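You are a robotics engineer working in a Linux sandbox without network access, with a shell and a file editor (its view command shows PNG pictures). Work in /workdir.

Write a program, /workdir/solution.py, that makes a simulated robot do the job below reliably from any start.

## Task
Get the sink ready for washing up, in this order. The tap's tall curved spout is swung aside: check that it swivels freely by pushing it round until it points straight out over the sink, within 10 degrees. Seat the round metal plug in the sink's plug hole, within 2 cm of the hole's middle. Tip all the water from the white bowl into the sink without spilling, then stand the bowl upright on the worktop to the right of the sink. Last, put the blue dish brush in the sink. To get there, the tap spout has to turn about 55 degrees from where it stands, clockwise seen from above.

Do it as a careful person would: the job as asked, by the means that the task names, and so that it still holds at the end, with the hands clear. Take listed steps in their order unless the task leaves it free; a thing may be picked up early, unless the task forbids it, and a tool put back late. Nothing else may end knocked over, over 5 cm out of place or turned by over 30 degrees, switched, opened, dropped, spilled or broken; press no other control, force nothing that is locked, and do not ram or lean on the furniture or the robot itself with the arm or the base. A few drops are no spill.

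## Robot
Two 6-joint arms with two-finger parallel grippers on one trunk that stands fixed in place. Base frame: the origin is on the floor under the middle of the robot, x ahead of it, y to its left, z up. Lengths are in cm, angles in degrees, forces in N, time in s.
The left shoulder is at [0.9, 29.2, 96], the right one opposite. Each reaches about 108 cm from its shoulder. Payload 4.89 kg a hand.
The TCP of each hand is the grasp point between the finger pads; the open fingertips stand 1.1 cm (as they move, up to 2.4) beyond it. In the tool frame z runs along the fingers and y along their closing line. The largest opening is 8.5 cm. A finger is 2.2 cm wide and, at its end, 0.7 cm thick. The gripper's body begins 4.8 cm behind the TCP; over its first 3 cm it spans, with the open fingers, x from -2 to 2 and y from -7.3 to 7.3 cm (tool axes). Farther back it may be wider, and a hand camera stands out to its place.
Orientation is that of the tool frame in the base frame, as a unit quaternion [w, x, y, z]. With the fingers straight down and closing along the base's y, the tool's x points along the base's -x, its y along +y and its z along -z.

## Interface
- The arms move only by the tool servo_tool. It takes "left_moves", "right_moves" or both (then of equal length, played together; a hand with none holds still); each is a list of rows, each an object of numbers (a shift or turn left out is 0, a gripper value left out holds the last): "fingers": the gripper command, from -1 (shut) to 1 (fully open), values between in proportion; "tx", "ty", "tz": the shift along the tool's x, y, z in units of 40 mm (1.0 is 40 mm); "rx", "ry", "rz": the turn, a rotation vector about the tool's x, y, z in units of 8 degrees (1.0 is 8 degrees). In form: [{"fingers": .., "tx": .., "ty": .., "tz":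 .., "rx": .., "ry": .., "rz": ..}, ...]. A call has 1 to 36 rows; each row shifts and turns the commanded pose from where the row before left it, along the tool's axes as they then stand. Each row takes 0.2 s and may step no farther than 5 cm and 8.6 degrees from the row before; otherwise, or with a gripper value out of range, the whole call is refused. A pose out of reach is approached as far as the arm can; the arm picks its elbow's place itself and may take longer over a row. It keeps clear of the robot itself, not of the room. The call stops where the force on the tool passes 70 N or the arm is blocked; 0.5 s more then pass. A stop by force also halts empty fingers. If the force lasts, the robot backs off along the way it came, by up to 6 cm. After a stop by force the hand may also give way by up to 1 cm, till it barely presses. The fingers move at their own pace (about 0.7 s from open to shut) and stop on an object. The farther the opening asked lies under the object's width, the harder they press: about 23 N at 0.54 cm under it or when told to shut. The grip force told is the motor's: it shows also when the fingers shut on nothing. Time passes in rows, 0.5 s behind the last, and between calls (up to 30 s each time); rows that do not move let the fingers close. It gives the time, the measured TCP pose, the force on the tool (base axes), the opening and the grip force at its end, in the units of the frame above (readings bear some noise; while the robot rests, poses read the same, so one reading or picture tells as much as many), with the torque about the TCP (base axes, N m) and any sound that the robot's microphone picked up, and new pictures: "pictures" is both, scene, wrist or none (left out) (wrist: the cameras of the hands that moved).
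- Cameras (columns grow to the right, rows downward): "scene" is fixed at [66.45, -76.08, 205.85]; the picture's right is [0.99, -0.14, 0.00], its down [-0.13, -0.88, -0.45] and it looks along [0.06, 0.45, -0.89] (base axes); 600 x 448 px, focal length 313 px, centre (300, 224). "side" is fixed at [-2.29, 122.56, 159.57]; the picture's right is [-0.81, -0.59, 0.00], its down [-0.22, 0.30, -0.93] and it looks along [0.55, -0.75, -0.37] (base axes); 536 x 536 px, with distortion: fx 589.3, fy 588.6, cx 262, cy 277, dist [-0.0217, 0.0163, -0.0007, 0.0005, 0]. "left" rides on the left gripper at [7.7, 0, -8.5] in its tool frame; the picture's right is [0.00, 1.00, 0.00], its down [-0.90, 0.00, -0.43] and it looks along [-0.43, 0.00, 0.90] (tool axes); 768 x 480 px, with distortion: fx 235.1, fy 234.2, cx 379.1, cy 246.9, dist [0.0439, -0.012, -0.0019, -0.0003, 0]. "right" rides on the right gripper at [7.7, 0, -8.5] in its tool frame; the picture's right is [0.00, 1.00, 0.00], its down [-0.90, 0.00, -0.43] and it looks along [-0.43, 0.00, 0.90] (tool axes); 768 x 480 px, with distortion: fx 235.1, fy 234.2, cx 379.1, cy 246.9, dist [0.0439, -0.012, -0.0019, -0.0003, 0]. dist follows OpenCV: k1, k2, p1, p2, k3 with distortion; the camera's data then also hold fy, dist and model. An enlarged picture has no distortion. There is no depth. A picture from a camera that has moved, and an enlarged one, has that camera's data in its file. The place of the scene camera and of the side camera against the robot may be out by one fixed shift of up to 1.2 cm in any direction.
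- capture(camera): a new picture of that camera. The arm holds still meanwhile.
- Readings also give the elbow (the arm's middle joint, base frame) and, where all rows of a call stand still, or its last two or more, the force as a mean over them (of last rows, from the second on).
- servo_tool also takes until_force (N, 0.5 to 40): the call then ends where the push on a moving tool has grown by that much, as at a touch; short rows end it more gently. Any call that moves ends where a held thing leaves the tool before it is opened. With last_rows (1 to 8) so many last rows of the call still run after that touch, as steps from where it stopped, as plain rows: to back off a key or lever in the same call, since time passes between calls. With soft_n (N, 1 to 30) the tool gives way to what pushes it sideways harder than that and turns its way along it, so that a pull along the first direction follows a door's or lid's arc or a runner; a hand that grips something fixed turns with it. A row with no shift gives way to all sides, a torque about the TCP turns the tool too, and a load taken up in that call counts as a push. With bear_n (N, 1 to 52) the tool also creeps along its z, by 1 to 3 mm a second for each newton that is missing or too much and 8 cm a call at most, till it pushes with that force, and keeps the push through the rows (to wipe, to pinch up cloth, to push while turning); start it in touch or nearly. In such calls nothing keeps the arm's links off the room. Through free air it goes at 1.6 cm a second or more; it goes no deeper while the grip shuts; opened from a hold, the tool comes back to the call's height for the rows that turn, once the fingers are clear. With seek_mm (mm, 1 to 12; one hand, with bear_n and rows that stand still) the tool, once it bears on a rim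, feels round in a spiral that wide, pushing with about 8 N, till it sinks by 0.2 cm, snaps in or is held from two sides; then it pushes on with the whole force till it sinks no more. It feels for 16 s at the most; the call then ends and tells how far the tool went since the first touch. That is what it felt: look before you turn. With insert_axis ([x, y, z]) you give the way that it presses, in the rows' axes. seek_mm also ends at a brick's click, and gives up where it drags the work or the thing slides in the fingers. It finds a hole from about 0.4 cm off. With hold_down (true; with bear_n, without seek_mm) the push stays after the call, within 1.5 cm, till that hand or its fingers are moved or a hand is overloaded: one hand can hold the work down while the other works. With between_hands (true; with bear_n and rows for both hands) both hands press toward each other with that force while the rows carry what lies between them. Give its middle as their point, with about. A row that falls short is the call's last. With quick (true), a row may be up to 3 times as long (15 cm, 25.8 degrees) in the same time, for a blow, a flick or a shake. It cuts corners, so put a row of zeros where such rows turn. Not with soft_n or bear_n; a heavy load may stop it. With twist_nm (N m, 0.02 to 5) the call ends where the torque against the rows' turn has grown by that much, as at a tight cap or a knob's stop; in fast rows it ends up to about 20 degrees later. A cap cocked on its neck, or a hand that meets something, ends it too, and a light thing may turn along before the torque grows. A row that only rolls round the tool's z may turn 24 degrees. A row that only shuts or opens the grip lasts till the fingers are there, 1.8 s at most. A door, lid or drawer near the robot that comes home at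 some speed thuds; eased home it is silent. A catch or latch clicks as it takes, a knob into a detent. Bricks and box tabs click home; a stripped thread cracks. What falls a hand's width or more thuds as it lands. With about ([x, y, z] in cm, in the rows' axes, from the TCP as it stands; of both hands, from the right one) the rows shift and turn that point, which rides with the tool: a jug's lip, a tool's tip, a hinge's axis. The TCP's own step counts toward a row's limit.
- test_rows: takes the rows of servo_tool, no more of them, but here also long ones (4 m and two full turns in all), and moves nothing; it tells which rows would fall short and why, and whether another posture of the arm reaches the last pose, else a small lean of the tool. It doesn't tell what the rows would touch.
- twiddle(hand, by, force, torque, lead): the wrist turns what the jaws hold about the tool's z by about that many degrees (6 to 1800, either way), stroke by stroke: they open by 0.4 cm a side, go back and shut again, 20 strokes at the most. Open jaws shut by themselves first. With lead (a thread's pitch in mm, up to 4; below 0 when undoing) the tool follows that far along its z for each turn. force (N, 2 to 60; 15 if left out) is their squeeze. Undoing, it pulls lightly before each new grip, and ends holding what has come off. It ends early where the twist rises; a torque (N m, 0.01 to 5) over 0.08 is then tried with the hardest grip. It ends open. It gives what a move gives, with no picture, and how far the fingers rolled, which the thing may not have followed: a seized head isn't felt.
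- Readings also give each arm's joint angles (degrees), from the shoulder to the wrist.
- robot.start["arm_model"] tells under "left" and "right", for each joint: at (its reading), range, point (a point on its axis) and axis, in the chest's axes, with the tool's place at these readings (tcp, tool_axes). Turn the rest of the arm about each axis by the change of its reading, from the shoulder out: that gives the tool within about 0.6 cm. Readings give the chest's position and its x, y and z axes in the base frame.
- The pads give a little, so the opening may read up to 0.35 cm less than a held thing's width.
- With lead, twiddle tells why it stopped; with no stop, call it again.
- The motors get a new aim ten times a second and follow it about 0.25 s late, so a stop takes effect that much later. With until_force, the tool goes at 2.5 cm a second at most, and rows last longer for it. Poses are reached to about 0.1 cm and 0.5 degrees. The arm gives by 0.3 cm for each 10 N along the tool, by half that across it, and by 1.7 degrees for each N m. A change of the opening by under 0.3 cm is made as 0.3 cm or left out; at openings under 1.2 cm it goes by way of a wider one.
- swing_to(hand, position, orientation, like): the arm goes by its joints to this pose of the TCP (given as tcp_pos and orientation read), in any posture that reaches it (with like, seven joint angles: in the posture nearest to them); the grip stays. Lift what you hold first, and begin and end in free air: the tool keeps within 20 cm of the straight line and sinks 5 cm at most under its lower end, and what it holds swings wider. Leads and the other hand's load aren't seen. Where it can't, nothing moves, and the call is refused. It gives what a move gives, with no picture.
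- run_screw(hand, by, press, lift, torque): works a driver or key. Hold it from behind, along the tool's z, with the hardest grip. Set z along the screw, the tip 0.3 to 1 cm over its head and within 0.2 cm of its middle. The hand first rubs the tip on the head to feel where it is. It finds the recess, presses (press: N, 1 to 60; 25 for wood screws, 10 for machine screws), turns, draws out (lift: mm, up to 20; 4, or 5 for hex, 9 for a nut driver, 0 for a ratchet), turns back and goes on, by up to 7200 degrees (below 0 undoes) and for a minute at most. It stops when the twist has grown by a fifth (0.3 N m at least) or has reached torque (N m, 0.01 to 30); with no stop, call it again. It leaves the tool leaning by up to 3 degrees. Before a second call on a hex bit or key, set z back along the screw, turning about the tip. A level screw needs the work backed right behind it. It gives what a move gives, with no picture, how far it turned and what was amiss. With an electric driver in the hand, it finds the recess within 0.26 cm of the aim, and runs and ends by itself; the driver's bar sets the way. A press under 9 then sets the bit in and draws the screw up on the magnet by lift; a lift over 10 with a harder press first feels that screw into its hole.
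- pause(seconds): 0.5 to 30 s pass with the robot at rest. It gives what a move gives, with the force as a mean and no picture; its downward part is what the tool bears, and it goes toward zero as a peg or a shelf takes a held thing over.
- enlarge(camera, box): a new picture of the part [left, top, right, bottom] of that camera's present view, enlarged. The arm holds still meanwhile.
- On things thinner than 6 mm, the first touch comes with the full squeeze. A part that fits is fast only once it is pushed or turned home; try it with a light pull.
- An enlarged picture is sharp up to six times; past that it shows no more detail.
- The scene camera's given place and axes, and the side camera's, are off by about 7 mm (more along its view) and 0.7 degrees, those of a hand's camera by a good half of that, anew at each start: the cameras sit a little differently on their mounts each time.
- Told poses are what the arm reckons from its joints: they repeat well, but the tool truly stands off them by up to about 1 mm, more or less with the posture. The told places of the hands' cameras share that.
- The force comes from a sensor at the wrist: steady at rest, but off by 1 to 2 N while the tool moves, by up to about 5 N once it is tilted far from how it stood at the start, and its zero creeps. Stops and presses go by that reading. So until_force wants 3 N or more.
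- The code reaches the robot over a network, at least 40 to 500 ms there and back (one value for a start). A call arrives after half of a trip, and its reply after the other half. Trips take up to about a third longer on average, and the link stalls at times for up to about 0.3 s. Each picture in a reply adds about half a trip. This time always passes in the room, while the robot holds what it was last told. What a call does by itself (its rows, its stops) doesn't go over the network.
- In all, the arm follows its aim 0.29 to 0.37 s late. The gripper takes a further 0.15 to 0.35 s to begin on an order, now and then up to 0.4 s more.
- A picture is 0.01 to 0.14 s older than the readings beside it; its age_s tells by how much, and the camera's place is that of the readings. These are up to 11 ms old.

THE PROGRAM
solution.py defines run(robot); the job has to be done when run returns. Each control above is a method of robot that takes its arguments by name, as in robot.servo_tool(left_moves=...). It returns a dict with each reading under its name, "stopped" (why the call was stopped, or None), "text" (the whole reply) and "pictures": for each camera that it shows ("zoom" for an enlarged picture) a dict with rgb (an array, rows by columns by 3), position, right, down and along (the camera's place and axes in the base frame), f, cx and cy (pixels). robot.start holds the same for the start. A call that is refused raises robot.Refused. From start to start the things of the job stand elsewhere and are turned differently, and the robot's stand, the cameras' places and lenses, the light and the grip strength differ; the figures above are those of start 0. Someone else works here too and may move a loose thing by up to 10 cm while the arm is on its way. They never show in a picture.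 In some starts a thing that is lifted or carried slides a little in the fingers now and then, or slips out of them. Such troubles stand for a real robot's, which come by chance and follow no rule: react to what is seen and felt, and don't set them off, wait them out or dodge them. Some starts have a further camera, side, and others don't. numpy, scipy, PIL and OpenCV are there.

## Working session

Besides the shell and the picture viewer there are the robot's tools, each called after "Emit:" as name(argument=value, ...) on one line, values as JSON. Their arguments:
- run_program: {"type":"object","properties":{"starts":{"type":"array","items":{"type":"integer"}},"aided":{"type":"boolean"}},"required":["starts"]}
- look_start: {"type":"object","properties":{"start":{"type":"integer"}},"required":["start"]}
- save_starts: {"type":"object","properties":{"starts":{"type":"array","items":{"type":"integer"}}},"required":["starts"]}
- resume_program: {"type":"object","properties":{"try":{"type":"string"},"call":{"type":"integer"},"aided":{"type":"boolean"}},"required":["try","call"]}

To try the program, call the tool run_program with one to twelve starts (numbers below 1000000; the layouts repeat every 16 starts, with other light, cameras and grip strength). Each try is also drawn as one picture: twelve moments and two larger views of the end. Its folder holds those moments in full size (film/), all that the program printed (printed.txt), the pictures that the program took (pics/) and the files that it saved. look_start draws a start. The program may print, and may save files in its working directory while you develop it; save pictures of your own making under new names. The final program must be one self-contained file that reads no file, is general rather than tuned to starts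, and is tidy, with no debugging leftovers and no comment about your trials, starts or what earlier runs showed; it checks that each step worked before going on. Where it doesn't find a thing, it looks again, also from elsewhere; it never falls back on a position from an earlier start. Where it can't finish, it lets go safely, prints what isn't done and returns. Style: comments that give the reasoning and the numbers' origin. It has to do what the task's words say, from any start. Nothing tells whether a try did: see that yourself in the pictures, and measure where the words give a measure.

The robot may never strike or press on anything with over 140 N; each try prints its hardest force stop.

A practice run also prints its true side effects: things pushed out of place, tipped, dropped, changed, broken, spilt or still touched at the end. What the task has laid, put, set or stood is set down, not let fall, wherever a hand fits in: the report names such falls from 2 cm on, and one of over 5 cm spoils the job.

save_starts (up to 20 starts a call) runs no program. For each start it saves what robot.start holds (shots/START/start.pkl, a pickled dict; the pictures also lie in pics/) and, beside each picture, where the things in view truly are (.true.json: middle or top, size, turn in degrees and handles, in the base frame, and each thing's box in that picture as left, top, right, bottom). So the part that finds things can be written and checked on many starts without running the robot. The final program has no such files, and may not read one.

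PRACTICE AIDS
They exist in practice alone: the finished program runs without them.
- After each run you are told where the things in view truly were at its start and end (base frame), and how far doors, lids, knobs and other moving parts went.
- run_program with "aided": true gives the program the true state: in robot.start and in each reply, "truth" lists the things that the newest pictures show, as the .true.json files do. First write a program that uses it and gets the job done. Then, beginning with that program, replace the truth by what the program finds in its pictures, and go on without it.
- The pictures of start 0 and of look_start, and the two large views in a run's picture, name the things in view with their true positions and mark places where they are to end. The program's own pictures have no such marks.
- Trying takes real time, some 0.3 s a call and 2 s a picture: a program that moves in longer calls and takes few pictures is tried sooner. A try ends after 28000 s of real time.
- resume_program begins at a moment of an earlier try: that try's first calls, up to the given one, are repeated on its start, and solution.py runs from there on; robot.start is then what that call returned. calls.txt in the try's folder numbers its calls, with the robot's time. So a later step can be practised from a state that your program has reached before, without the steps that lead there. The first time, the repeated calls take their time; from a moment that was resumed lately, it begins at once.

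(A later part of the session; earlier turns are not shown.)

```bash
cd /workdir && cat src/f_steps.py src/z_debug.py lv.py mock.py
```

```text
# --------------------------------------------------------------------------------------------
# The job: for each step a check, and an action for as long as the check fails
# --------------------------------------------------------------------------------------------

class Job(Worker):
    def __init__(self, robot):
        super().__init__(robot)
        self.hole_found = False
        self.stand = None        # where the bowl is to stand in the end
        self.weight = np.inf     # of the bowl, when it was last set down
        self.tipped = False      # whether it has been tipped right over

    # ---- the spout ----

    def spout_is_straight(self):
        """Measured from two sides, as from one the spout looks alike at two angles."""
        views = []
        for v, yaw in ((26, -38), (-4, 0), (12, -18)):
            views.append(self.look_from(self.left, -16, v, 31, yaw, 70))
            angle = find_spout(views, self.kitchen) if len(views) > 1 else None
            if angle is not None:
                self.kitchen.spout = [angle]
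                return abs(angle) < 5.0      # half of what is allowed; the measure is good to 2
        raise Trouble("the spout isn't in sight")

    def push_pose(self, angle, yaw, way, grip):
        """Shut fingers, nearly level, with their flank against the piece that hangs down.

        They point along `yaw` and push clockwise if `way` is 1. The tube's middle is half a
        finger and its own radius from theirs, and `grip` beyond the TCP."""
        R = tool_axes(yaw, 75, yaw) @ turn(Z, -90 * way)
        return Pose(self.kitchen.spout_end(angle, 23.5) - R @ [-1.1 - SPOUT_TUBE, 0, grip], R)

    def best_push(self, angle):
        """The push that brings the spout nearest to straight: its hand, the pose that it starts
        from, its arc, and the pose in which it ends clear of the tube."""
        way, best, least = np.sign(angle), None, np.inf
        for hand, yaw, grip, share in itertools.product(
                (self.right, self.left), range(-60, 61, 5), (0.2, 1.0), (0.0, 0.3, 0.6)):
            angles = np.linspace(angle, share * angle, int(abs(angle) / 2) + 2)
            # The flank has to face the way the tube goes, or the tube slides off it.
            slant = np.abs(self.kitchen.yaw + angles - yaw).max()
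            if slant > 45:
                continue
            arc = [self.push_pose(a, yaw, way, grip) for a in angles]
            ready, clear = (shifted(end, 3.0 * end.R[:, 0]) for end in (arc[0], arc[-1]))
            room = self.slack(hand, [backed(ready, 10), ready, *arc[::5], arc[-1], clear,
                                     backed(clear, 10)], 0.0, ignore=["spout"])
            cost = abs(share * angle) + 0.1 * slant + 2 * grip - 2 * min(room, ROOMY)
            if room > TIGHT and cost < least:
                best, least = (hand, ready, arc, clear), cost
        if best is None:
            raise Trouble("it is out of reach")
        return best

    def push_spout(self):
        angle = self.kitchen.spout[0]
        hand, ready, arc, clear = self.best_push(angle)
        self.travel(hand, backed(ready, 10))
        hand.grip(0.0)
        hand.go(ready, step=2.0)
        self.kitchen.spout = list(np.linspace(angle, 0, 5))
        # A free spout takes under 1 N; one that resists 15 N is not to be forced.
        stuck = hand.follow(through([hand.aim, *arc], step=0.7), touch=15.0)
        hand.go(shifted(hand.aim, clear.p - arc[-1].p), step=1.5)
        hand.go(backed(hand.aim, 10))
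        hand.grip(FULL_GAP)
        if stuck:
            raise Trouble("it doesn't swivel freely")

    # ---- the plug ----

    def plug_is_seated(self):
        """From close by, with the hole in the clear between the camera and the fingertips."""
        for v in (0.0, 5.0, -5.0):
            view = self.look_from(self.left, -4, v, -4, 0, 15)
            hole = self.kitchen.hole() if self.hole_found else find_hole(view, self.kitchen)
            if hole is not None:
                # This close look tells the sink's place better than the first one did.
                self.kitchen.frame = Pose(hole + BASIN_DEPTH * Z, self.kitchen.frame.R)
                self.hole_found = True
                if seal_share(view, hole) < 0.2:
                    self.note(PLUG, upright(hole, 0))
                    return True
                self.spot(PLUG, view, hole)
                return False
        raise Trouble("the plug hole isn't in sight")

    def move_plug(self):
        if self.clutter is None:
            view = self.survey_right()
            self.spot(PLUG, view)
            self.spot(BRUSH, view)
        plug, seats = self.where(PLUG), turned(self.kitchen.hole())
        way = self.best_way(self.left, PLUG, plug, seats)
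        if way is None or way.room < 2.0:
            # Only the left hand reaches the hole, so the right one brings the plug over.
            stops = self.free_places(PLUG, range(-26, 1, 3), range(-33, -50, -3), PLUG_R + 0.5, 6.5)
            way = self.relay(PLUG, plug, map(turned, stops[:8]), seats) or way
        self.shift(way)

    # ---- the bowl ----

    def bowl_has_room(self):
        """Whether it has a place, all clear of the sink, that leaves the brush free to fetch."""
        brush = self.spot(BRUSH, self.survey_right()) or self.where(BRUSH)
        bowl, self.stand = self.seen.get(BOWL.name), None
        for place in self.free_places(BOWL, range(-22, 8, 3), range(-42, -62, -3),
                                      BOWL_R + 1, BOWL_R + 4)[:6]:
            self.note(BOWL, upright(place, 0))
            way = self.best_way(self.left, BRUSH, brush, self.brush_rests())
            if way is not None and way.room > 2.0:
                self.stand = place
                break
        self.note(BOWL, bowl)
        return self.stand is not None

    def pour_path(self, hold, yaw, u, v, tilts):
        """The bowl turns about its lip, which points along `yaw`. At first its foot is 3 cm over
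        the worktop; as that swings up, the lip sinks, for a shorter fall of the water."""
        poses = []
        for tilt in tilts:
            R = turn(Z, self.kitchen.yaw + yaw) @ turn(Y, tilt)
            lip = self.kitchen.at(u, v, BOWL_H + 3.0 - 0.07 * tilt)
            poses.append(compose(Pose(lip - R @ [BOWL_R, 0, BOWL_H], R), hold))
        return poses

    def best_pour(self, thing, tilt):
        """Along the basin, with the lip 8 cm or more inside its walls and before the spout."""
        best, most = None, TIGHT
        for (hold, side), u, v, yaw in itertools.product(
                zip(thing.holds, (1, -1)), (-11.0, -12.0), (8, 4, 0, -4), (90, 80, 100)):
            pour = (hold, -side * yaw, u, side * v)
            room = self.slack(self.left, self.pour_path(*pour, np.linspace(0, tilt, 11)),
                              thing.held[1], load=carried(thing.balls, hold), ignore=[thing.name])
            if min(room, ROOMY) > most + 0.3:
                best, most = pour, room
        if best is None:
            raise Trouble("there is no room to tip the bowl")
        return best

    def pour(self, thing, tilt, place):
        """Tips the bowl this far over the basin, and stands it at the place."""
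        pour = self.best_pour(thing, tilt)
        way = self.best_way(self.left, thing._replace(holds=pour[:1]), self.where(thing),
                            turned(place))
        if way is None:
            raise Trouble("the bowl is out of reach")
        self.pick(way)
        self.carry(way, self.pour_path(*pour, [0])[0])
        # At 5 degrees a second the stream stays thin; it needs 3 s more to run dry.
        self.left.move(through(self.pour_path(*pour, range(tilt + 1))))
        self.left.wait(3.0)
        self.left.move(through(self.pour_path(*pour, range(tilt, -1, -2))))
        self.weight = self.place(way, way.goal)

    def bowl_is_light(self):
        """The bowl weighs 5.7 N, and at a tilt of 48 degrees it keeps 1.4 N of water."""
        return self.weight < 8.5

    def lighten_bowl(self):
        self.pour(FULL_BOWL, 48, self.where(BOWL).p)

    def bowl_is_empty(self):
        """Seen steeply enough for all of its bottom to show, 30 cm before the camera."""
        if not self.tipped:
            return False
        place = self.where(BOWL).p
        outward = self.left.arm.outward(place)
        R = tool_axes(outward, 32, outward)
        self.travel(self.left, Pose(place + BOWL_H / 2 * Z - R @ [4.0, 0, 22.0], R))
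        view = self.left.look()
        bowl = self.spot(BOWL, view, place)
        if bowl is None:
            self.note(BOWL, None)
            raise Upset("the bowl isn't where it was")
        return water_share(view, bowl) < 0.05

    def empty_bowl(self):
        """Its wall is level at the lip at a tilt of 78 degrees; the rest is margin."""
        self.pour(BOWL, 96, self.stand)
        self.tipped = True

    def bowl_stands_right(self):
        u, v, _ = self.kitchen.local(self.where(BOWL).p)
        return v < -FLANGE_V - BOWL_R and u > FRONT_U + BOWL_FOOT_R + 2

    def move_bowl(self):
        self.shift(self.best_way(self.left, BOWL, self.where(BOWL), turned(self.stand)))

    # ---- the brush ----

    def brush_rests(self):
        """On the floor of the basin, across it, between the plug and the front wall."""
        return [upright(self.kitchen.at(u, v, -BASIN_DEPTH), self.kitchen.yaw + yaw)
                for u in (-9.5, -8.0) for v in (0, 4, -4) for yaw in (90, -90)]

    def clear_brush(self):
        """To the strip of worktop in front of the sink, which both hands reach."""
        u = (FRONT_U - FLANGE_U) / 2 + 0.5
        stops = [[upright(self.kitchen.at(u, v), self.kitchen.yaw + yaw)]
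                 for v in (-14, -19) for yaw in (90, -90)]
        self.shift(self.relay(BRUSH, self.where(BRUSH), stops, self.brush_rests()))

    def brush_is_in(self):
        return self.where(BRUSH).p[2] < self.kitchen.top - BASIN_DEPTH / 2

    def move_brush(self):
        way = self.best_way(self.left, BRUSH, self.where(BRUSH), self.brush_rests())
        if way is None:
            self.clear_brush()
        else:
            self.shift(way)


def run(robot):
    job = Job(robot)
    spout = ("pushing the spout straight", job.spout_is_straight, job.push_spout)
    plug = ("seating the plug", job.plug_is_seated, job.move_plug)
    steps = [spout, plug,
             ("making room for the bowl", job.bowl_has_room, job.clear_brush),
             ("tipping out most of the water", job.bowl_is_light, job.lighten_bowl),
             ("tipping out the rest", job.bowl_is_empty, job.empty_bowl),
             ("standing the bowl right of the sink", job.bowl_stands_right, job.move_bowl),
             ("putting the brush in the sink", job.brush_is_in, job.move_brush),
             # The hands have since passed close to these two.
             ("checking the plug again", *plug[1:]), ("checking the spout again", *spout[1:])]
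    failures = (Trouble, Upset, robot.Refused)
    try:
        job.survey()
        while steps:
            job.insist(*steps[0][1:])
            steps.pop(0)
    except failures as failure:
        print(f"Stopped at {steps[0][0]}: {failure}.")
        print("Not done:", "; ".join(step[0] for step in steps))
    try:
        job.recover()
        job.park()
    except failures as failure:
        print("The hand isn't drawn back:", failure)


# ---- debugging (not in the final file) ----
import pickle as _pk, time as _time
np.set_printoptions(precision=2, suppress=True, linewidth=200)
_LOG = open("log.txt", "w")
def _log(*a): print(*a, file=_LOG, flush=True)
def _f(x):
    if isinstance(x, Way): return f"Way({x.thing.name} {x.hand.name} lean={np.degrees(np.arccos(-x.hold.R[2,2])):.0f} start={_f(x.start)} goal={_f(x.goal)} room={x.room:.1f})"
    if isinstance(x, Pose): return f"<{np.round(x.p,2)} {bearing(x.R[:,0]):.0f}>"
    if isinstance(x, Thing): return x.name
    if isinstance(x, Hand): return x.name
    if isinstance(x, (Kitchen, map)): return ""
    if isinstance(x, View): return f"view{getattr(x,'n','')}"
    if isinstance(x, float): return f"{x:.2f}"
    if isinstance(x, np.ndarray): return str(np.round(x, 2)) if x.size < 5 else f"array{x.shape}"
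    if isinstance(x, (list, tuple)): return "[" + ",".join(map(_f, x)) + "]" if len(x) < 5 else f"list{len(x)}"
    return str(x)
_Q = []
_search = search
def search(*a, **k):
    r = _search(*a, **k); _Q.append(round(r[1], 2)); return r
def _trace(cls, name, before=False):
    fn = getattr(cls, name) if cls else globals()[name]
    def g(*a, **k):
        args = " ".join(_f(x) for x in a[1 if cls is Job else 0:])
        if before: _log(f"> {name} {args}")
        _Q.clear(); t = _time.process_time()
        r = fn(*a, **k)
        if not before: _log(f"  {name} {args} -> {_f(r)} q={_Q} {_time.process_time()-t:.1f}s")
        return r
    setattr(cls, name, g) if cls else globals().__setitem__(name, g)
for _n in "spot spot_bottle relay best_pour spout_is_straight plug_is_seated bowl_has_room bowl_is_light bowl_is_empty bowl_stands_right brush_is_in place".split(): _trace(Job, _n)
for _n in "push_spout move_plug clear_brush lighten_bowl empty_bowl move_bowl move_brush pick place recover park".split(): _trace(Job, _n, True)
for _n in "find_sink find_hole find_spout seal_share water_share".split(): _trace(None, _n)
_N = [0]
_send, _look, _route = Hand.send, Hand.look, route
def _tr(r):
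    return " ".join(f"{t['name']}:{t.get('centre')}/{t.get('yaw', t.get('now'))}/{t.get('tilt','')}" for t in r.get("truth") or [] if t["name"] in ("plug", "dish brush", "washing-up bowl", "tap spout"))
def _s(self, rows, **how):
    aim = self.aim; r = _send(self, rows, **how); l = self.readings; n = self.name; _N[0] += 1; P = self.pose()
    extra = [x for x in l["text"].split("\n") if not x.startswith(("t:", "left", "right", "chest", "truth"))]
    _log(f"    #{_N[0]} t={l['t']:.0f} {n[0]} rows={len(rows)} {how or ''} at={np.round(P.p,1)} e={np.linalg.norm(P.p-aim.p):.2f}/{np.degrees(Rotation.from_matrix(P.R@aim.R.T).magnitude()):.1f} F={l[n+'_ft_force']} gap={self.gap()} gf={l[n+'_gripper_force']}", "SHORT" if r else "", " ".join(extra)[:160])
    return r
def _l(self):
    cap = self.robot.capture; got = {}
    class R:
        def capture(s, **k): got["r"] = cap(**k); return got["r"]
    robot, self.robot = self.robot, R()
    try: v = _look(self)
    finally: self.robot = robot
    _N[0] += 1; v.n = _N[0]
    pic = {k: x for k, x in got["r"]["pictures"][self.name].items() if k != "rgb"}
    _pk.dump(dict(pic=pic, camera=tuple(v.camera), tool=tuple(self.pose()), gap=self.gap(), truth=got["r"].get("truth"), hand=self.name, frame=tuple(_JOB[0].kitchen.frame) if _JOB[0].kitchen else None), open(f"view{v.n:03d}.pkl", "wb"))
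    _log(f"    #{v.n} look {self.name} shift={np.median(self.shifts,0) if self.shifts else None} n={len(self.shifts)}", _tr(got["r"]))
    return v
def route(kitchen, hand, goal, **how):
    t = _time.process_time(); p = _route(kitchen, hand, goal, **how)
    _log(f"    route {hand.name} rows={len(p.p)} slack={kitchen.slack(hand.arm, p, hand.gap(), hand.load):.1f} {_time.process_time()-t:.1f}s")
    return p
_wait = Hand.wait
def _w(self, s): _N[0] += 1; r = _wait(self, s); _log(f"    #{_N[0]} wait F={self.readings.get(self.name+'_mean force')} gap={self.gap()}"); return r
Hand.send, Hand.look, Hand.wait = _s, _l, _w
_JOB = []
_init = Job.__init__
def _i(self, robot): _init(self, robot); _JOB.append(self)
Job.__init__ = _i
_print = print
def print(*a, **k):
    _print(*a, **k)
    if "file" not in k: _print("!!", *a, file=_LOG, flush=True)
# loads the views of a debug run
import glob, pickle, re, numpy as np, cv2, os
S={}
exec('\n\n'.join(open(f'src/{n}.py').read() for n in ['a_head','b_model','c_vision','d_hand','e_job','f_steps']),S)
globals().update({k:v for k,v in S.items() if not k.startswith('__')})
def views(run):
    vs=sorted(glob.glob(run+'/view*.pkl')); ps=[p for p in sorted(glob.glob(run+'/pics/*.png')) if re.search(r'_(left|right)\.png',p) and '/000_' not in p]
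    return dict(zip([int(v[-7:-4]) for v in vs],zip(vs,ps[-len(vs):])))
def load(run,n):
    v,p=views(run)[n]; d=pickle.load(open(v,'rb')); pic=dict(d['pic']); pic['rgb']=cv2.imread(p)[:,:,::-1].copy()
    view=View(pic,Pose(*d['camera'])); tool=Pose(*d['tool']); balls=hand_balls(d['gap'])[:9]
    view.hide(np.c_[tool.p + balls[:, :3] @ tool.R.T, balls[:, 3] + 0.3])
    view.rgb=pic['rgb']; view.file=p; view.tool=tool; view.gap=d['gap']; view.hand=d['hand']
    view.truth={t['name']:t for t in d['truth'] or []}; view.k=Kitchen(Pose(*d['frame'])) if d['frame'] else None
    return view
def crop(view,P,half,size=400,gamma=0.7):
    c=view.pixels(np.array([P],float))[0]; r=half*view.focal[0]/np.linalg.norm(np.array(P)-view.camera.p)
    M=np.array([[size/2/r,0,size/2-c[0]*size/2/r],[0,size/2/r,size/2-c[1]*size/2/r]])
    return np.clip(255*(cv2.warpAffine(view.rgb[:,:,::-1],M,(size,size),flags=cv2.INTER_CUBIC)/255.)**gamma,0,255).astype(np.uint8)
import sys,time,os
from tools import load,truth
exec('\n\n'.join(open(f'/workdir/src/{n}.py').read() for n in ['a_head','b_model','c_vision','d_hand','e_job','f_steps']))
np.set_printoptions(precision=1,suppress=True,linewidth=200)
BOT={0:22.6,2:22.6,3:10.2,5:12.3,6:11.2,7:1.8,8:22.6,10:8.6,12:11.7,14:10.8,1:12,4:22.6,9:10,11:22.6,13:10,15:22}
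class Fake:
    class Refused(Exception): pass
    def __init__(s,n,rng=None):
        s.start=load(n); T=truth(n); s.r=dict(s.start); s.t=0; s.calls=0
        s.frame=upright(np.array(T['kitchen sink plug hole']['top'])+17*Z,0)
        g=lambda k: upright(np.r_[T[k]['centre'][:2],91.],T[k]['yaw'])
        s.things={'plug':g('plug'),'bowl':g('washing-up bowl'),'brush':g('dish brush')}
        s.bottle=s.frame.p+[BOT[n],-39,0]; s.spout=55.; s.held={}; s.min=99; s.log=[]
        if rng is not None:
            k=Kitchen(s.frame)
            name=rng.choice(list(s.things))
            for _ in range(500):
                f=s.things[name]; f=shifted(f,rng.uniform(4,10)*heading(rng.uniform(0,360)))
                B={'plug':PLUG,'bowl':BOWL,'brush':BRUSH}
                k.solids={o:B[o].solids(x) for o,x in s.things.items() if o!=name}; k.solids['bottle']=[Solid(s.bottle,s.bottle,2.9,20)]
                k.solids['sponge']=[Solid(k.at(5,-65),k.at(10,-65),3.5,3.2)]
                b=B[name].balls; P=f.p+b[:,:3]@f.R.T; q=k.local(P)
                if (k.distance(P)-b[:,3]).min()>0.5 and q[:,0].min()>FRONT_U and np.all((np.abs(q[:,1])>27)|(q[:,0]<-26)): s.things[name]=f; s.log.append(f'moved {name} to {k.local(f.p)}'); break
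    def servo_tool(s,left_moves=None,right_moves=None,until_force=None):
        h='left' if left_moves else 'right'; rows=left_moves or right_moves; assert 1<=len(rows)<=36
        w,x,y,z=s.r[h+'_orientation']; P=Pose(np.array(s.r[h+'_tcp_pos'],float),Rotation.from_quat([x,y,z,w]).as_matrix()); stop=None
        s.calls+=1; s.t+=0.8
        for r in rows:
            d=np.array([r.get(k,0) for k in('tx','ty','tz')])*4; w=np.array([r.get(k,0) for k in('rx','ry','rz')])*8
            assert np.linalg.norm(d)<=5 and np.linalg.norm(w)<=8.6,(d,w)
            P=compose(P,Pose(d,Rotation.from_rotvec(w,degrees=True).as_matrix())); s.t+=.2
            if 'fingers' in r:
                gap=(r['fingers']+1)/2*8.52
                if gap<3.7:
                    for n,f in s.things.items():
                        if np.linalg.norm(f.p-P.p)<(11 if n=='bowl' else 6): s.held[h]=(n,compose(invert(P),f)); gap=max(1.9,gap+.3)
                elif h in s.held:
                    n=s.held.pop(h)[0]; f=s.things[n]; s.things[n]=upright([*f.p[:2],91 if f.p[2]>85 else 74],bearing(f.R[:,0])); s.log.append(f'{h[0]}:{n}->{Kitchen(s.frame).local(f.p)[:2]}')
                s.r[h+'_finger_gap']=gap; s.r[h+'_gripper_force']=20*(h in s.held)
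            if h in s.held:
                n,rel=s.held[h]; f=s.things[n]=compose(P,rel)
                if until_force and f.p[2]<(74 if Kitchen(s.frame).inside_basin(f.p)>0 else 91): stop='touch'; break
        if until_force==15:
            q=P.p+P.R@[-2.2,0,.6]-s.frame.p-[20.5,0,0]; s.spout=wrap(bearing(q)-180); s.log.append(f'{h[0]}:spout->{s.spout:.0f}')
        x,y,z,w=Rotation.from_matrix(P.R).as_quat(); s.r[h+'_tcp_pos']=list(P.p); s.r[h+'_orientation']=[w,x,y,z]; s.r['stopped']=stop
        return dict(s.r)
    def pause(s,seconds): s.t+=seconds; return dict(s.r,**{h+'_mean force':[0,0,-7*(h in s.held)] for h in('left','right')})
def fakelook(self): F.looks+=1; return None
Hand.look=fakelook
find_sink=lambda v:F.frame
find_hole=lambda v,k:F.frame.p-17*Z
find_spout=lambda v,k:F.spout
find_bottle=lambda v,p:upright(F.bottle,0)
water_share=lambda v,f:0
seal_share=lambda v,h:float(np.linalg.norm(F.things['plug'].p-h)>1)
def find_clutter(v,P):
    q=P-F.frame.p; return P[((q[:,1]<-66)&(q[:,0]<-1.4))|((abs(q[:,0]-7.7)<5)&(abs(q[:,1]+65)<3.5))|((q[:,0]>F.bottle[0]-F.frame.p[0]-3)&(abs(q[:,1]+39)<3.5))]
def spot(self,thing,view,near=None,within=14):
    f=F.things[thing.name]
    if near is not None and level_distance(f.p,near)>within: return None
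    return self.note(thing,upright(f.p,0) if thing.round else f)
Job.spot=spot
_route=route
def route(k,h,g,**how):
    p=_route(k,h,g,**how); sl=k.slack(h.arm,p,h.gap(),h.load)
    if sl<1.5: F.log.append(f'[{h.name[0]} route {sl:.1f} to {k.local(g.p)}]')
    return p
_pick=Job.pick
def pick(self,way): F.log.append(f'({way.thing.name} lean {np.degrees(np.arccos(-way.hold.R[2,2])):.0f} room {way.room:.1f})'); return _pick(self,way)
Job.pick=pick
_bp=Job.best_pour
def bp(self,*a):
    r=_bp(self,*a); F.log.append(f'pour{r[1:]}'); return r
Job.best_pour=bp
if __name__=='__main__':
    seeds=[int(a) for a in sys.argv[1:]] or range(16)
    for n in seeds:
        F=Fake(n%16,np.random.default_rng(n) if n>15 else None); F.looks=0; t=time.process_time(); run(F)
        print(n,f'cpu {time.process_time()-t:.0f} sim {F.t:.0f} calls {F.calls} looks {F.looks}',' '.join(F.log),flush=True)
```

```bash
cd /workdir && cut -c1-200 runs/014_start4/log.txt | grep -v "^    route" | sed 's/tap spout:[^ ]* [^ ]* [^ ]* //; s/shift=[^n]*n=[0-9]*//' | awk '/lighten_bowl/{f=1} f' | head -60; cat runs/014_start4/printed.txt; ls runs/014_start4
```

```text
> lighten_bowl 
  best_pour bowl 48 -> [<[-8.22  0.    5.38] -90>,-90,-11.00,4] q=[] 0.1s
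> pick Way(bowl left lean=64 start=<[69.16 69.2  90.88] 0> goal=<[69.16 69.2  90.88] 0> room=2.3)
> park 
    #110 t=321 r rows=20  at=[ 35.  -56.1 125.9] e=0.17/0.4 F=[0.4, 0.2, 0.8] gap=8.51 gf=0.0  
    #111 t=327 l rows=26  at=[ 51.8  69.1 100.8] e=0.23/0.3 F=[4.3, 0.4, 2.0] gap=8.51 gf=0.0  
    #112 look left  plug:[87.4, 20.2, 75.3]/-24.0/0 washing-up bowl:[69.3, 69.0, 95.2]/157.0/0 dish brush:[64.1, -11.2, 93.0]/11.0/0
  spot bowl view112 [69.16 69.2  90.88] -> <[69.55 68.86 90.88] 0> q=[0.48] 0.1s
    #113 t=329 l rows=1  at=[ 51.8  69.1 100.8] e=0.23/0.3 F=[4.3, 0.3, 1.8] gap=6.51 gf=0.0  
    #114 t=330 l rows=3  at=[55.  68.8 99.4] e=0.17/0.4 F=[3.4, 0.5, 2.3] gap=6.51 gf=0.1  
    #115 t=334 l rows=15 {'until_force': 5.0} at=[59.8 68.8 97. ] e=0.17/0.3 F=[4.7, 0.7, 1.9] gap=6.51 gf=0.0  
    #116 t=337 l rows=9 {'until_force': 5.0} at=[61.2 68.8 96.4] e=0.17/0.4 F=[4.2, 0.7, 1.8] gap=6.51 gf=0.0  
    #117 t=338 l rows=1  at=[61.3 68.7 96.1] e=0.22/1.4 F=[4.0, 0.5, -1.1] gap=4.0 gf=17.3  
    #118 t=342 l rows=9  at=[61.1 68.7 99.8] e=0.22/1.5 F=[5.1, 0.7, -10.5] gap=4.07 gf=18.4  
    #119 t=349 l rows=25  at=[63.6 56.8 99.7] e=0.15/0.3 F=[4.8, 0.2, -13.8] gap=4.11 gf=19.1  
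    #120 t=355 l rows=25  at=[76.3 42.1 99.5] e=0.24/0.4 F=[3.4, -0.4, -16.4] gap=4.11 gf=18.9  
    #121 t=363 l rows=36  at=[ 76.2  40.5 108. ] e=0.25/0.6 F=[0.8, -0.9, -12.0] gap=4.07 gf=17.4  
    #122 t=366 l rows=13  at=[ 76.2  38.4 110.6] e=0.27/0.3 F=[0.3, -0.9, -2.4] gap=3.66 gf=0.1 SHORT heard: thud stopped in row 13 (left hand): the held thing left the tool; the commanded pose is now
!! Taking it up anew: the left hand was stopped: stopped in row 13 (left hand): the held thing left the tool; the commanded pose is now the measured one
> recover 
    #123 t=369 l rows=1  at=[ 76.1  38.4 110.6] e=0.08/0.1 F=[0.5, -0.7, -2.2] gap=8.51 gf=0.0  
    #124 look left  plug:[87.4, 20.2, 75.3]/-24.0/0 washing-up bowl:[77.2, 31.7, 78.2]/56.0/0 dish brush:[64.1, -11.2, 93.0]/11.0/0
  spot bowl view124 -> None q=[0.19] 0.8s
  bowl_is_light  -> False q=[] 0.0s
> lighten_bowl 
    #125 t=374 l rows=15  at=[ 65.3  20.  120.8] e=0.10/0.3 F=[0.3, 0.5, -0.2] gap=8.51 gf=0.1  
    #126 look left  plug:[87.4, 20.2, 75.3]/-24.0/0 washing-up bowl:[77.2, 31.7, 78.2]/56.0/0 dish brush:[64.1, -11.2, 93.0]/11.0/0
  spot bowl view126 -> None q=[0.09] 0.8s
    #127 t=381 l rows=23  at=[ 60.3  65.  127.8] e=0.08/0.3 F=[0.5, 0.3, -0.1] gap=8.51 gf=0.0  
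    #128 look left  plug:[87.4, 20.2, 75.3]/-24.0/0 washing-up bowl:[77.2, 31.7, 78.2]/56.0/0 dish brush:[64.1, -11.2, 93.0]/11.0/0
  spot bowl view128 -> None q=[0.14] 0.7s
    #129 t=389 l rows=31  at=[ 65.2  -0.1 120.8] e=0.10/0.3 F=[0.2, 0.3, -0.3] gap=8.51 gf=0.0  
    #130 look left  plug:[87.4, 20.2, 75.3]/-24.0/0 washing-up bowl:[77.2, 31.7, 78.2]/56.0/0 dish brush:[64.1, -11.2, 93.0]/11.0/0
  spot bowl view130 -> None q=[0.11] 0.7s
    #131 t=398 l rows=36  at=[ 69.3  82.  122.9] e=0.03/0.3 F=[-0.1, -0.2, 0.1] gap=8.51 gf=0.0  
    #132 t=399 l rows=2  at=[ 69.3  82.  122.9] e=0.04/0.3 F=[-0.4, -0.1, 0.2] gap=8.51 gf=0.1  
    #133 look left  plug:[87.4, 20.2, 75.3]/-24.0/0 washing-up bowl:[77.2, 31.7, 78.2]/56.0/0 dish brush:[64.1, -11.2, 93.0]/11.0/0
  spot bowl view133 -> None q=[0.09] 0.8s
> park 
    #134 t=406 l rows=22  at=[ 35.  56. 126.] e=0.05/0.2 F=[0.9, -0.7, -0.6] gap=8.51 gf=0.1  
    #135 t=410 r rows=20  at=[ 60.2 -30.1 129.9] e=0.07/0.4 F=[0.4, 0.3, 0.6] gap=8.51 gf=0.2  
    #136 look right  plug:[87.4, 20.2, 75.3]/-24.0/0 washing-up bowl:[77.2, 31.7, 78.2]/56.0/0 dish brush:[64.1, -11.2, 93.0]/11.0/0
  spot bowl view136 -> None q=[0.09] 0.8s
    #137 t=416 r rows=15  at=[ 69.1 -10.  123. ] e=0.19/0.4 F=[0.8, 0.2, 1.0] gap=8.51 gf=0.1  
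    #138 look right  plug:[87.4, 20.2, 75.3]/-24.0/0 washing-up bowl:[77.2, 31.7, 78.2]/56.0/0 dish brush:[64.1, -11.2, 93.0]/11.0/0
  spot bowl view138 -> None q=[0.16] 0.8s
    #139 t=422 r rows=20  at=[ 69.3 -45.9 122.9] e=0.10/0.3 F=[0.5, 0.5, 0.6] gap=8.51 gf=0.0  
    #140 look right  plug:[87.4, 20.2, 75.3]/-24.0/0 washing-up bowl:[77.2, 31.7, 78.2]/56.0/0 dish brush:[64.1, -11.2, 93.0]/11.0/0
  spot bowl view140 -> None q=[0.12] 0.8s
!! Stopped at tipping out most of the water: the bowl isn't to be found.
!! Not done: tipping out most of the water; tipping out the rest; standing the bowl right of the sink; putting the brush in the sink; checking the plug again; checking the spout again
> recover 
> park 
    #141 t=428 r rows=20  at=[ 35.  -56.1 125.8] e=0.19/0.4 F=[0.6, 0.4, 0.5] gap=8.51 gf=0.1  
Taking it up anew: the fingers missed the plug
Taking it up anew: the fingers missed the plug
Taking it up anew: the fingers missed the plug
Taking it up anew: the left hand was stopped: stopped in row 13 (left hand): the held thing left the tool; the commanded pose is now the measured one
Stopped at tipping out most of the water: the bowl isn't to be found.
Not done: tipping out most of the water; tipping out the rest; standing the bowl right of the sink; putting the brush in the sink; checking the plug again; checking the spout again
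calls.txt
film
film.png
log.txt
pics
printed.txt
solution.py
view005.pkl
view007.pkl
view009.pkl
view021.pkl
view023.pkl
view025.pkl
view028.pkl
view030.pkl
view044.pkl
view048.pkl
view050.pkl
view060.pkl
view062.pkl
view072.pkl
view074.pkl
view084.pkl
view086.pkl
view088.pkl
view103.pkl
view106.pkl
view109.pkl
view112.pkl
view124.pkl
view126.pkl
view128.pkl
view130.pkl
view133.pkl
view136.pkl
view138.pkl
view140.pkl
```

```bash
cd /workdir && cut -c1-200 runs/014_start1/log.txt | grep -v "^    route" | sed 's/tap spout:[^ ]* [^ ]* [^ ]* //; s/shift=[^n]*n=[0-9]*//' | awk '/lighten_bowl/{f=1} f' | head -90
```

```text
> lighten_bowl 
  best_pour bowl 48 -> [<[-8.22  0.    5.38] -90>,-90,-11.00,4] q=[] 0.2s
> pick Way(bowl left lean=64 start=<[89.46 63.82 90.5 ] 0> goal=<[89.46 63.82 90.5 ] 0> room=1.7)
> park 
    #74 t=228 r rows=20  at=[ 35.3 -56.1 126.1] e=0.31/0.4 F=[0.2, 0.4, -0.3] gap=8.53 gf=0.1  
    #75 t=234 l rows=26  at=[ 72.4  63.7 100.4] e=0.21/0.4 F=[-1.0, -1.5, 1.5] gap=8.53 gf=0.0  
    #76 look left  plug:[87.4, 20.1, 75.3]/40.0/0 washing-up bowl:[89.4, 63.9, 95.2]/111.0/0 dish brush:[57.5, 14.5, 93.0]/91.0/0
  spot bowl view76 [89.46 63.82 90.5 ] -> <[89.61 63.71 91.1 ] 0> q=[0.64] 0.1s
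    #77 t=236 l rows=1  at=[ 72.4  63.7 100.4] e=0.22/0.4 F=[-1.1, -1.4, 1.6] gap=6.51 gf=0.1  
    #78 t=237 l rows=3  at=[75.3 63.6 99.6] e=0.25/0.4 F=[-1.4, -1.4, 1.1] gap=6.51 gf=0.1  
    #79 t=241 l rows=15 {'until_force': 5.0} at=[80.2 63.5 97.3] e=0.29/0.4 F=[-1.6, -1.3, 1.3] gap=6.51 gf=0.0  
    #80 t=243 l rows=9 {'until_force': 5.0} at=[81.6 63.5 96.6] e=0.29/0.4 F=[-1.2, -1.1, 1.1] gap=6.51 gf=0.1  
    #81 t=246 l rows=1  at=[81.6 63.6 96.4] e=0.29/0.8 F=[-1.3, -1.6, -1.8] gap=4.08 gf=13.8  
    #82 t=249 l rows=9  at=[ 81.6  63.6 100.1] e=0.26/0.2 F=[-1.4, -1.3, -10.8] gap=4.16 gf=18.1  
    #83 t=255 l rows=24  at=[ 57.3  63.4 103. ] e=0.18/0.5 F=[-1.0, -1.4, -10.6] gap=4.16 gf=18.2  
    #84 t=264 l rows=36  at=[ 57.3  41.9 103. ] e=0.07/0.5 F=[-2.3, 1.9, -13.7] gap=4.13 gf=16.7  
    #85 t=268 l rows=17  at=[76.3 41.8 99.5] e=0.19/0.5 F=[-2.4, 1.6, -13.5] gap=4.13 gf=16.9  
    #86 t=276 l rows=36  at=[ 76.2  40.3 108.1] e=0.21/0.6 F=[-1.1, 1.6, -10.1] gap=4.08 gf=15.0  
    #87 t=280 l rows=13  at=[ 76.2  38.1 110.7] e=0.23/0.6 F=[-0.9, 1.4, -7.9] gap=3.97 gf=9.5  
    #88 wait F=[-0.84, 0.99, -7.87] gap=3.81
    #89 t=289 l rows=25  at=[76.3 41.8 99.5] e=0.23/0.4 F=[-2.3, 1.5, -9.0] gap=3.83 gf=11.2  
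> place Way(bowl left lean=64 start=<[89.46 63.82 90.5 ] 0> goal=<[89.46 63.82 90.5 ] 0> room=1.7) <[89.46 63.82 90.5 ] 0>
    #90 t=295 l rows=24  at=[77.2 54.7 99.4] e=0.20/0.5 F=[-2.5, 0.2, -6.1] gap=3.83 gf=12.0  
    #91 t=300 l rows=19  at=[81.3 63.6 99.5] e=0.27/0.2 F=[-1.5, -0.9, -5.7] gap=3.83 gf=11.8  
    #92 wait F=[-1.31, -1.09, -5.71] gap=3.83
    #93 t=303 l rows=9 {'until_force': 5.0} at=[81.4 63.6 97. ] e=0.25/0.3 F=[-0.8, -1.7, -5.2] gap=3.83 gf=11.6  
    #94 t=306 l rows=16 {'until_force': 5.0} at=[81.3 63.6 96.2] e=2.30/0.3 F=[-0.9, -0.7, -2.3] gap=3.81 gf=9.8 SHORT stopped in row 8 (left hand): the force on the tool changed by as much as was ask
    #95 t=307 l rows=1  at=[81.4 63.6 96.2] e=0.09/0.1 F=[-1.5, -1.0, 1.5] gap=6.51 gf=0.0  
    #96 t=311 l rows=12  at=[ 72.4  63.7 100.5] e=0.09/0.0 F=[-1.2, -1.5, 1.6] gap=6.51 gf=0.0  
    #97 t=312 l rows=1  at=[ 72.4  63.7 100.5] e=0.09/0.0 F=[-1.2, -1.8, 1.6] gap=8.53 gf=0.1  
    #98 look left  plug:[87.4, 20.1, 75.3]/40.0/0 washing-up bowl:[89.9, 63.8, 95.2]/110.0/0 dish brush:[57.5, 14.5, 93.0]/91.0/0
  spot bowl view98 [89.46 63.82 90.5 ] -> <[90.11 63.61 91.1 ] 0> q=[0.55] 0.1s
    #99 wait F=[-1.21, -1.55, 1.54] gap=8.53
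  place Way(bowl left lean=64 start=<[89.46 63.82 90.5 ] 0> goal=<[89.46 63.82 90.5 ] 0> room=1.7) <[89.46 63.82 90.5 ] 0> -> 7.25 q=[0.55] 0.2s
  bowl_is_light  -> True q=[] 0.0s
  bowl_is_empty  -> False q=[] 0.0s
> empty_bowl 
  best_pour bowl 96 -> [<[-8.13  0.    4.5 ] -90>,-90,-11.00,4] q=[] 0.2s
> pick Way(bowl left lean=39 start=<[90.11 63.61 91.1 ] 30> goal=<[ 68.21 -22.19  91.  ] -30> room=3.5)
    #100 t=318 l rows=13  at=[ 77.8  56.4 103.3] e=0.15/0.3 F=[-0.6, -2.2, 1.1] gap=8.53 gf=0.1  
    #101 look left  plug:[87.4, 20.1, 75.3]/40.0/0 washing-up bowl:[89.9, 63.8, 95.2]/110.0/0 dish brush:[57.5, 14.5, 93.0]/91.0/0
  spot bowl view101 [90.11 63.61 91.1 ] -> <[89.96 63.61 91.15] 0> q=[0.74] 0.1s
    #102 t=320 l rows=1  at=[ 77.8  56.4 103.3] e=0.15/0.3 F=[-0.4, -1.8, 1.1] gap=5.0 gf=0.0  
    #103 t=322 l rows=3  at=[ 79.2  57.4 101.1] e=0.08/0.3 F=[-0.5, -1.9, 1.6] gap=5.0 gf=0.1  
    #104 t=326 l rows=15 {'until_force': 5.0} at=[82.2 59.1 96.8] e=0.09/0.3 F=[0.2, -1.9, 1.0] gap=5.0 gf=0.0  
    #105 t=328 l rows=9 {'until_force': 5.0} at=[83.  59.6 95.6] e=0.09/0.3 F=[0.0, -1.4, 1.6] gap=5.0 gf=0.0  
    #106 t=330 l rows=1  at=[83.  59.6 95.6] e=0.03/0.6 F=[-3.0, -2.4, 1.6] gap=1.89 gf=28.1  
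    #107 t=333 l rows=9  at=[83.  59.6 99. ] e=0.17/0.3 F=[-0.2, -1.6, -6.4] gap=1.89 gf=28.8  
    #108 t=340 l rows=29  at=[ 76.1  52.7 102.9] e=0.18/0.5 F=[-1.2, 0.5, -5.9] gap=1.89 gf=28.2  
    #109 t=345 l rows=24  at=[76.4 42.  98.5] e=0.25/0.4 F=[-1.8, 1.1, -8.5] gap=1.89 gf=28.5  
    #110 t=354 l rows=36  at=[ 76.4  41.  107.1] e=0.21/0.3 F=[-0.2, 0.9, -7.1] gap=1.89 gf=28.3  
    #111 t=362 l rows=36  at=[ 76.4  33.6 113.3] e=0.20/0.3 F=[0.2, -1.8, -5.9] gap=1.89 gf=28.3  
    #112 t=368 l rows=25  at=[ 76.4  26.  114.1] e=0.18/0.2 F=[-0.2, -2.8, -6.4] gap=1.81 gf=28.3  
    #113 wait F=[-0.01, -2.69, -6.23] gap=1.81
    #114 t=379 l rows=36  at=[ 76.4  41.9 105.1] e=0.23/0.2 F=[-0.4, 0.8, -6.5] gap=1.81 gf=28.5  
    #115 t=383 l rows=13  at=[76.4 42.  98.5] e=0.26/0.4 F=[-1.7, 1.7, -6.5] gap=1.81 gf=28.6  
> place Way(bowl left lean=39 start=<[90.11 63.61 91.1 ] 30> goal=<[ 68.21 -22.19  91.  ] -30> room=3.5) <[ 68.21 -22.19  91.  ] -30>
    #116 t=390 l rows=31  at=[68.2 12.5 98.8] e=0.18/0.3 F=[-1.4, 1.3, -5.9] gap=1.81 gf=27.9  
    #117 t=396 l rows=26  at=[ 61.4 -18.   99. ] e=0.24/0.2 F=[-1.3, 0.3, -5.3] gap=1.81 gf=28.8  
    #118 wait F=[-1.16, 0.0, -5.12] gap=1.81
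    #119 t=400 l rows=9 {'until_force': 5.0} at=[ 61.3 -18.1  96.5] e=0.15/0.2 F=[-1.2, 0.2, -5.1] gap=1.81 gf=28.7  
    #120 t=402 l rows=16 {'until_force': 5.0} at=[ 61.4 -18.   95.5] e=2.00/0.3 F=[-0.8, 0.3, -1.1] gap=1.81 gf=28.6 SHORT stopped in row 9 (left hand): the force on the tool changed by as much as was
    #121 t=404 l rows=1  at=[ 61.4 -18.   95.5] e=0.00/0.0 F=[-0.9, 0.5, 1.0] gap=5.0 gf=0.0  
    #122 t=407 l rows=12  at=[ 55.9 -14.9 103.2] e=0.05/0.0 F=[-1.3, 0.0, 0.8] gap=5.0 gf=0.1  
    #123 t=408 l rows=1  at=[ 55.9 -14.9 103.3] e=0.06/0.0 F=[-1.3, 0.1, 1.0] gap=8.48 gf=0.1  
    #124 look left  plug:[87.4, 20.1, 75.3]/40.0/0 washing-up bowl:[68.6, -22.1, 95.2]/49.0/0 dish brush:[57.5, 14.5, 93.0]/91.0/0
  spot bowl view124 [ 68.21 -22.19  91.  ] -> <[ 69.01 -22.29  91.1 ] 0> q=[0.4] 0.1s
    #125 wait F=[-1.33, 0.01, 0.74] gap=8.48
  place Way(bowl left lean=39 start=<[90.11 63.61 91.1 ] 30> goal=<[ 68.21 -22.19  91.  ] -30> room=3.5) <[ 68.21 -22.19  91.  ] -30> -> 5.86 q=[0.4] 0.2s
    #126 t=416 l rows=24  at=[ 62.5 -17.4 116.1] e=0.14/0.5 F=[-1.7, 0.4, -0.3] gap=8.48 gf=0.0  
    #127 look left  plug:[87.4, 20.1, 75.3]/40.0/0 washing-up bowl:[68.6, -22.1, 95.2]/49.0/0 dish brush:[57.5, 14.5, 93.0]/91.0/0
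  spot bowl view127 [ 69.01 -22.29  91.1 ] -> <[ 68.41 -21.99  91.1 ] 0> q=[0.66] 0.1s
  water_share view127 <[ 68.41 -21.99  91.1 ] 0> -> 0.00 q=[] 0.0s
  bowl_is_empty  -> True q=[] 0.1s
  bowl_stands_right  -> True q=[] 0.0s
  brush_is_in  -> False q=[] 0.0s
> move_brush 
> pick Way(brush left lean=0 start=<[57.41 14.26 91.  ] 91> goal=<[77.71 19.81 74.  ] 90> room=3.4)
    #128 t=423 l rows=31  at=[ 57.4  10.7 104.2] e=0.16/0.4 F=[-0.2, 0.0, 0.0] gap=8.48 gf=0.0  
    #129 look left  plug:[87.4, 20.1, 75.3]/40.0/0 washing-up bowl:[68.6, -22.1, 95.2]/49.0/0 dish brush:[57.5, 14.5, 93.0]/91.0/0
  spot brush view129 [57.41 14.26 91.  ] -> <[57.71 14.16 91.  ] 90> q=[0.89] 0.1s
    #130 t=425 l rows=1  at=[ 57.4  10.7 104.2] e=0.16/0.2 F=[0.1, 0.0, 0.2] gap=5.0 gf=0.0  
    #131 t=427 l rows=3  at=[ 57.6  10.6 101.2] e=0.15/0.5 F=[0.0, 0.1, -0.1] gap=5.0 gf=0.0  
    #132 t=430 l rows=15 {'until_force': 5.0} at=[57.6 10.6 95.7] e=0.17/0.4 F=[0.1, -0.1, -0.5] gap=5.0 gf=0.0  
    #133 t=433 l rows=9 {'until_force': 5.0} at=[57.6 10.6 94.1] e=0.14/0.5 F=[-0.3, 0.0, -0.2] gap=5.0 gf=0.0  
    #134 t=435 l rows=1  at=[57.6 10.6 94.1] e=0.14/0.4 F=[-0.2, 0.2, -0.1] gap=2.43 gf=33.8  
    #135 t=437 l rows=9  at=[57.6 10.6 97.7] e=0.20/0.4 F=[-0.2, -0.2, -1.3] gap=2.43 gf=33.6  
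> place Way(brush left lean=0 start=<[57.41 14.26 91.  ] 91> goal=<[77.71 19.81 74.  ] 90> room=3.4) <[77.71 19.81 74.  ] 90>
    #136 t=445 l rows=36  at=[77.5 16.4 80.6] e=0.23/0.2 F=[-0.2, 0.2, -1.7] gap=2.43 gf=33.6  
    #137 wait F=[-0.37, 0.22, -1.73] gap=2.43
```

```bash
cd /workdir && cat xb.py x_lib.py x10.py; sed -n 115,124p runs/014_start4/calls.txt | cut -c1-200
```

```text
# builds solution.py = src + debug + an experiment file that redefines run
import sys
parts=['src/a_head.py','src/b_model.py','src/c_vision.py','src/d_hand.py','src/e_job.py','src/f_steps.py','src/z_debug.py','x_lib.py',sys.argv[1]]
open('solution.py','w').write('\n\n'.join(open(p).read().rstrip('\n')+'\n' for p in parts))
def tr(robot,name='washing-up bowl',cam='scene'):
    r=robot.capture(camera=cam); _N[0]+=1
    for t in r['truth']:
        if t['name']==name:
            _log('   TRUTH',{k:v for k,v in t.items() if k not in('box','name','size','axis','moves','pivot','shut_open')}); return t
def ft(h):
    l=h.readings; _log('      T=',l[h.name+'_torque'],'F=',l.get(h.name+'_mean force',l[h.name+'_ft_force']),'gap',h.gap(),'gf',l[h.name+'_gripper_force'])
def hold2(lean,zr,yr=-0.9,side=1):
    z, x = np.sin(np.radians(lean)) * X - np.cos(np.radians(lean)) * Z, -side * Y
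    out=-np.cos(np.radians(lean))*X-np.sin(np.radians(lean))*Z
    rim=np.array([-9.7,0,8.5])
    return Pose(rim-zr*z-yr*out, np.array([x, np.cross(z, x), z]).T)
def inhand(robot,h,sign=1):
    r=robot.capture(camera='scene'); _N[0]+=1
    t=[t for t in r['truth'] if t['name']=='washing-up bowl'][0]
    P=h.pose(); fwd=unit(np.cross(Z,P.R[:,0])*[1,1,0]); d=np.array(t['centre'])-P.p
    c=np.array([d@fwd,d[2]]); z=np.array([P.R[:,2]@fwd,P.R[2,2]]); lean=np.degrees(np.arctan2(z[0],-z[1])); out=np.array([z[1],-z[0]])
    s=''
    for sg in (1,-1)[:1+(0<t['tilt']<12)]:
        a=np.radians(sg*t['tilt']); rim=c-9.7*np.array([np.cos(a),-np.sin(a)])+4.25*np.array([np.sin(a),np.cos(a)])
        s+=f" | rel {lean+sg*t['tilt']:.0f} zr {rim@z:.2f} yr {rim@out:.2f}"
    l=h.readings; n=h.name
    _log(f"   STATE gap {h.gap():.2f} gf {l[n+'_gripper_force']} Fz {l.get(n+'_mean force',l[n+'_ft_force'])[2]:.1f} T {np.linalg.norm(l[n+'_torque']):.2f} tilt {t['tilt']} cz {t['centre'][2]} side {d@unit(P.R[:,0]*[1,1,0]):.1f}",s)
    return t
def inhand2(robot,h):
    r=robot.capture(camera='scene'); _N[0]+=1
    t=[t for t in r['truth'] if t['name']=='washing-up bowl'][0]
    _log('   STATE',{k:v for k,v in t.items() if k not in('box','name','size')})
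def run(robot):
    job=Job(robot); h=job.left
    T={t['name']:t for t in robot.capture(camera='scene')['truth']}
    job.kitchen=k=Kitchen(upright(np.array(T['kitchen sink plug hole']['top'])+17*Z,0)); k.spout=[0]
    c=np.array(T['washing-up bowl']['centre']); c[2]=91
    hold=hold2(63,-2.7,-2.1); G=compose(upright(c,0),hold)
    h.grip(6.5); h.move(route(k,h,backed(G,8))); h.go(backed(G,1.5),step=1.5); h.wait(.5)
    h.feel(G,4,0.2); h.grip(3.45); h.wait(.5); inhand(robot,h)
    h.go(shifted(h.aim,2.5*Z),step=0.6); h.wait(.5); inhand(robot,h); h.look()
    def pose(tilt,hold):
        R = turn(Z, -90) @ turn(Y, tilt); lip=k.at(-11,9,11-5*tilt/100)
        return compose(Pose(lip - R @ [BOWL_R, 0, BOWL_H], R), hold)
    h.move(leg(h.aim,pose(0,hold),anchor=invert(hold).p,step=2,swing=5,eased=True)); h.wait(.5); inhand(robot,h); h.look()
    for a in range(0,45,15):
        h.move(through([pose(x,hold) for x in np.arange(a,a+15.1,1)])); h.wait(1); inhand(robot,h); h.look()
    for g in (3.1,2.75,2.4,2.05,1.7,1.3,0):
        h.grip(g); h.wait(.5); _log('   STATE asked',g); inhand(robot,h)
    h.look()
    h2=bowl_hold(1)
    h.go(pose(30,h2),step=1)
    for a in range(30,100,14):
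        h.move(through([pose(x,h2) for x in np.arange(a,a+14.1,1)])); h.wait(1.5); inhand(robot,h); h.look()
    for a in range(100,0,-25):
        h.move(through([pose(x,h2) for x in np.arange(a,a-25.1,-5)])); h.wait(.5); inhand(robot,h); h.look()
    for step,eased in ((2,True),(3,True),(3,False),(4.9,False)):
        a=h.aim; b=shifted(a,9.8*Z)
        h.follow(leg(a,b,step=step,eased=eased)); h.follow(leg(b,a,step=step,eased=eased)); h.wait(.5); inhand(robot,h)
    h.look()
115 333.9 s servo_tool
116 336.6 s servo_tool
117 338.4 s servo_tool
118 341.9 s servo_tool
119 348.9 s servo_tool
120 354.7 s servo_tool
121 362.8 s servo_tool
122 366.4 s servo_tool
123 369.1 s servo_tool
124 369.4 s capture
```

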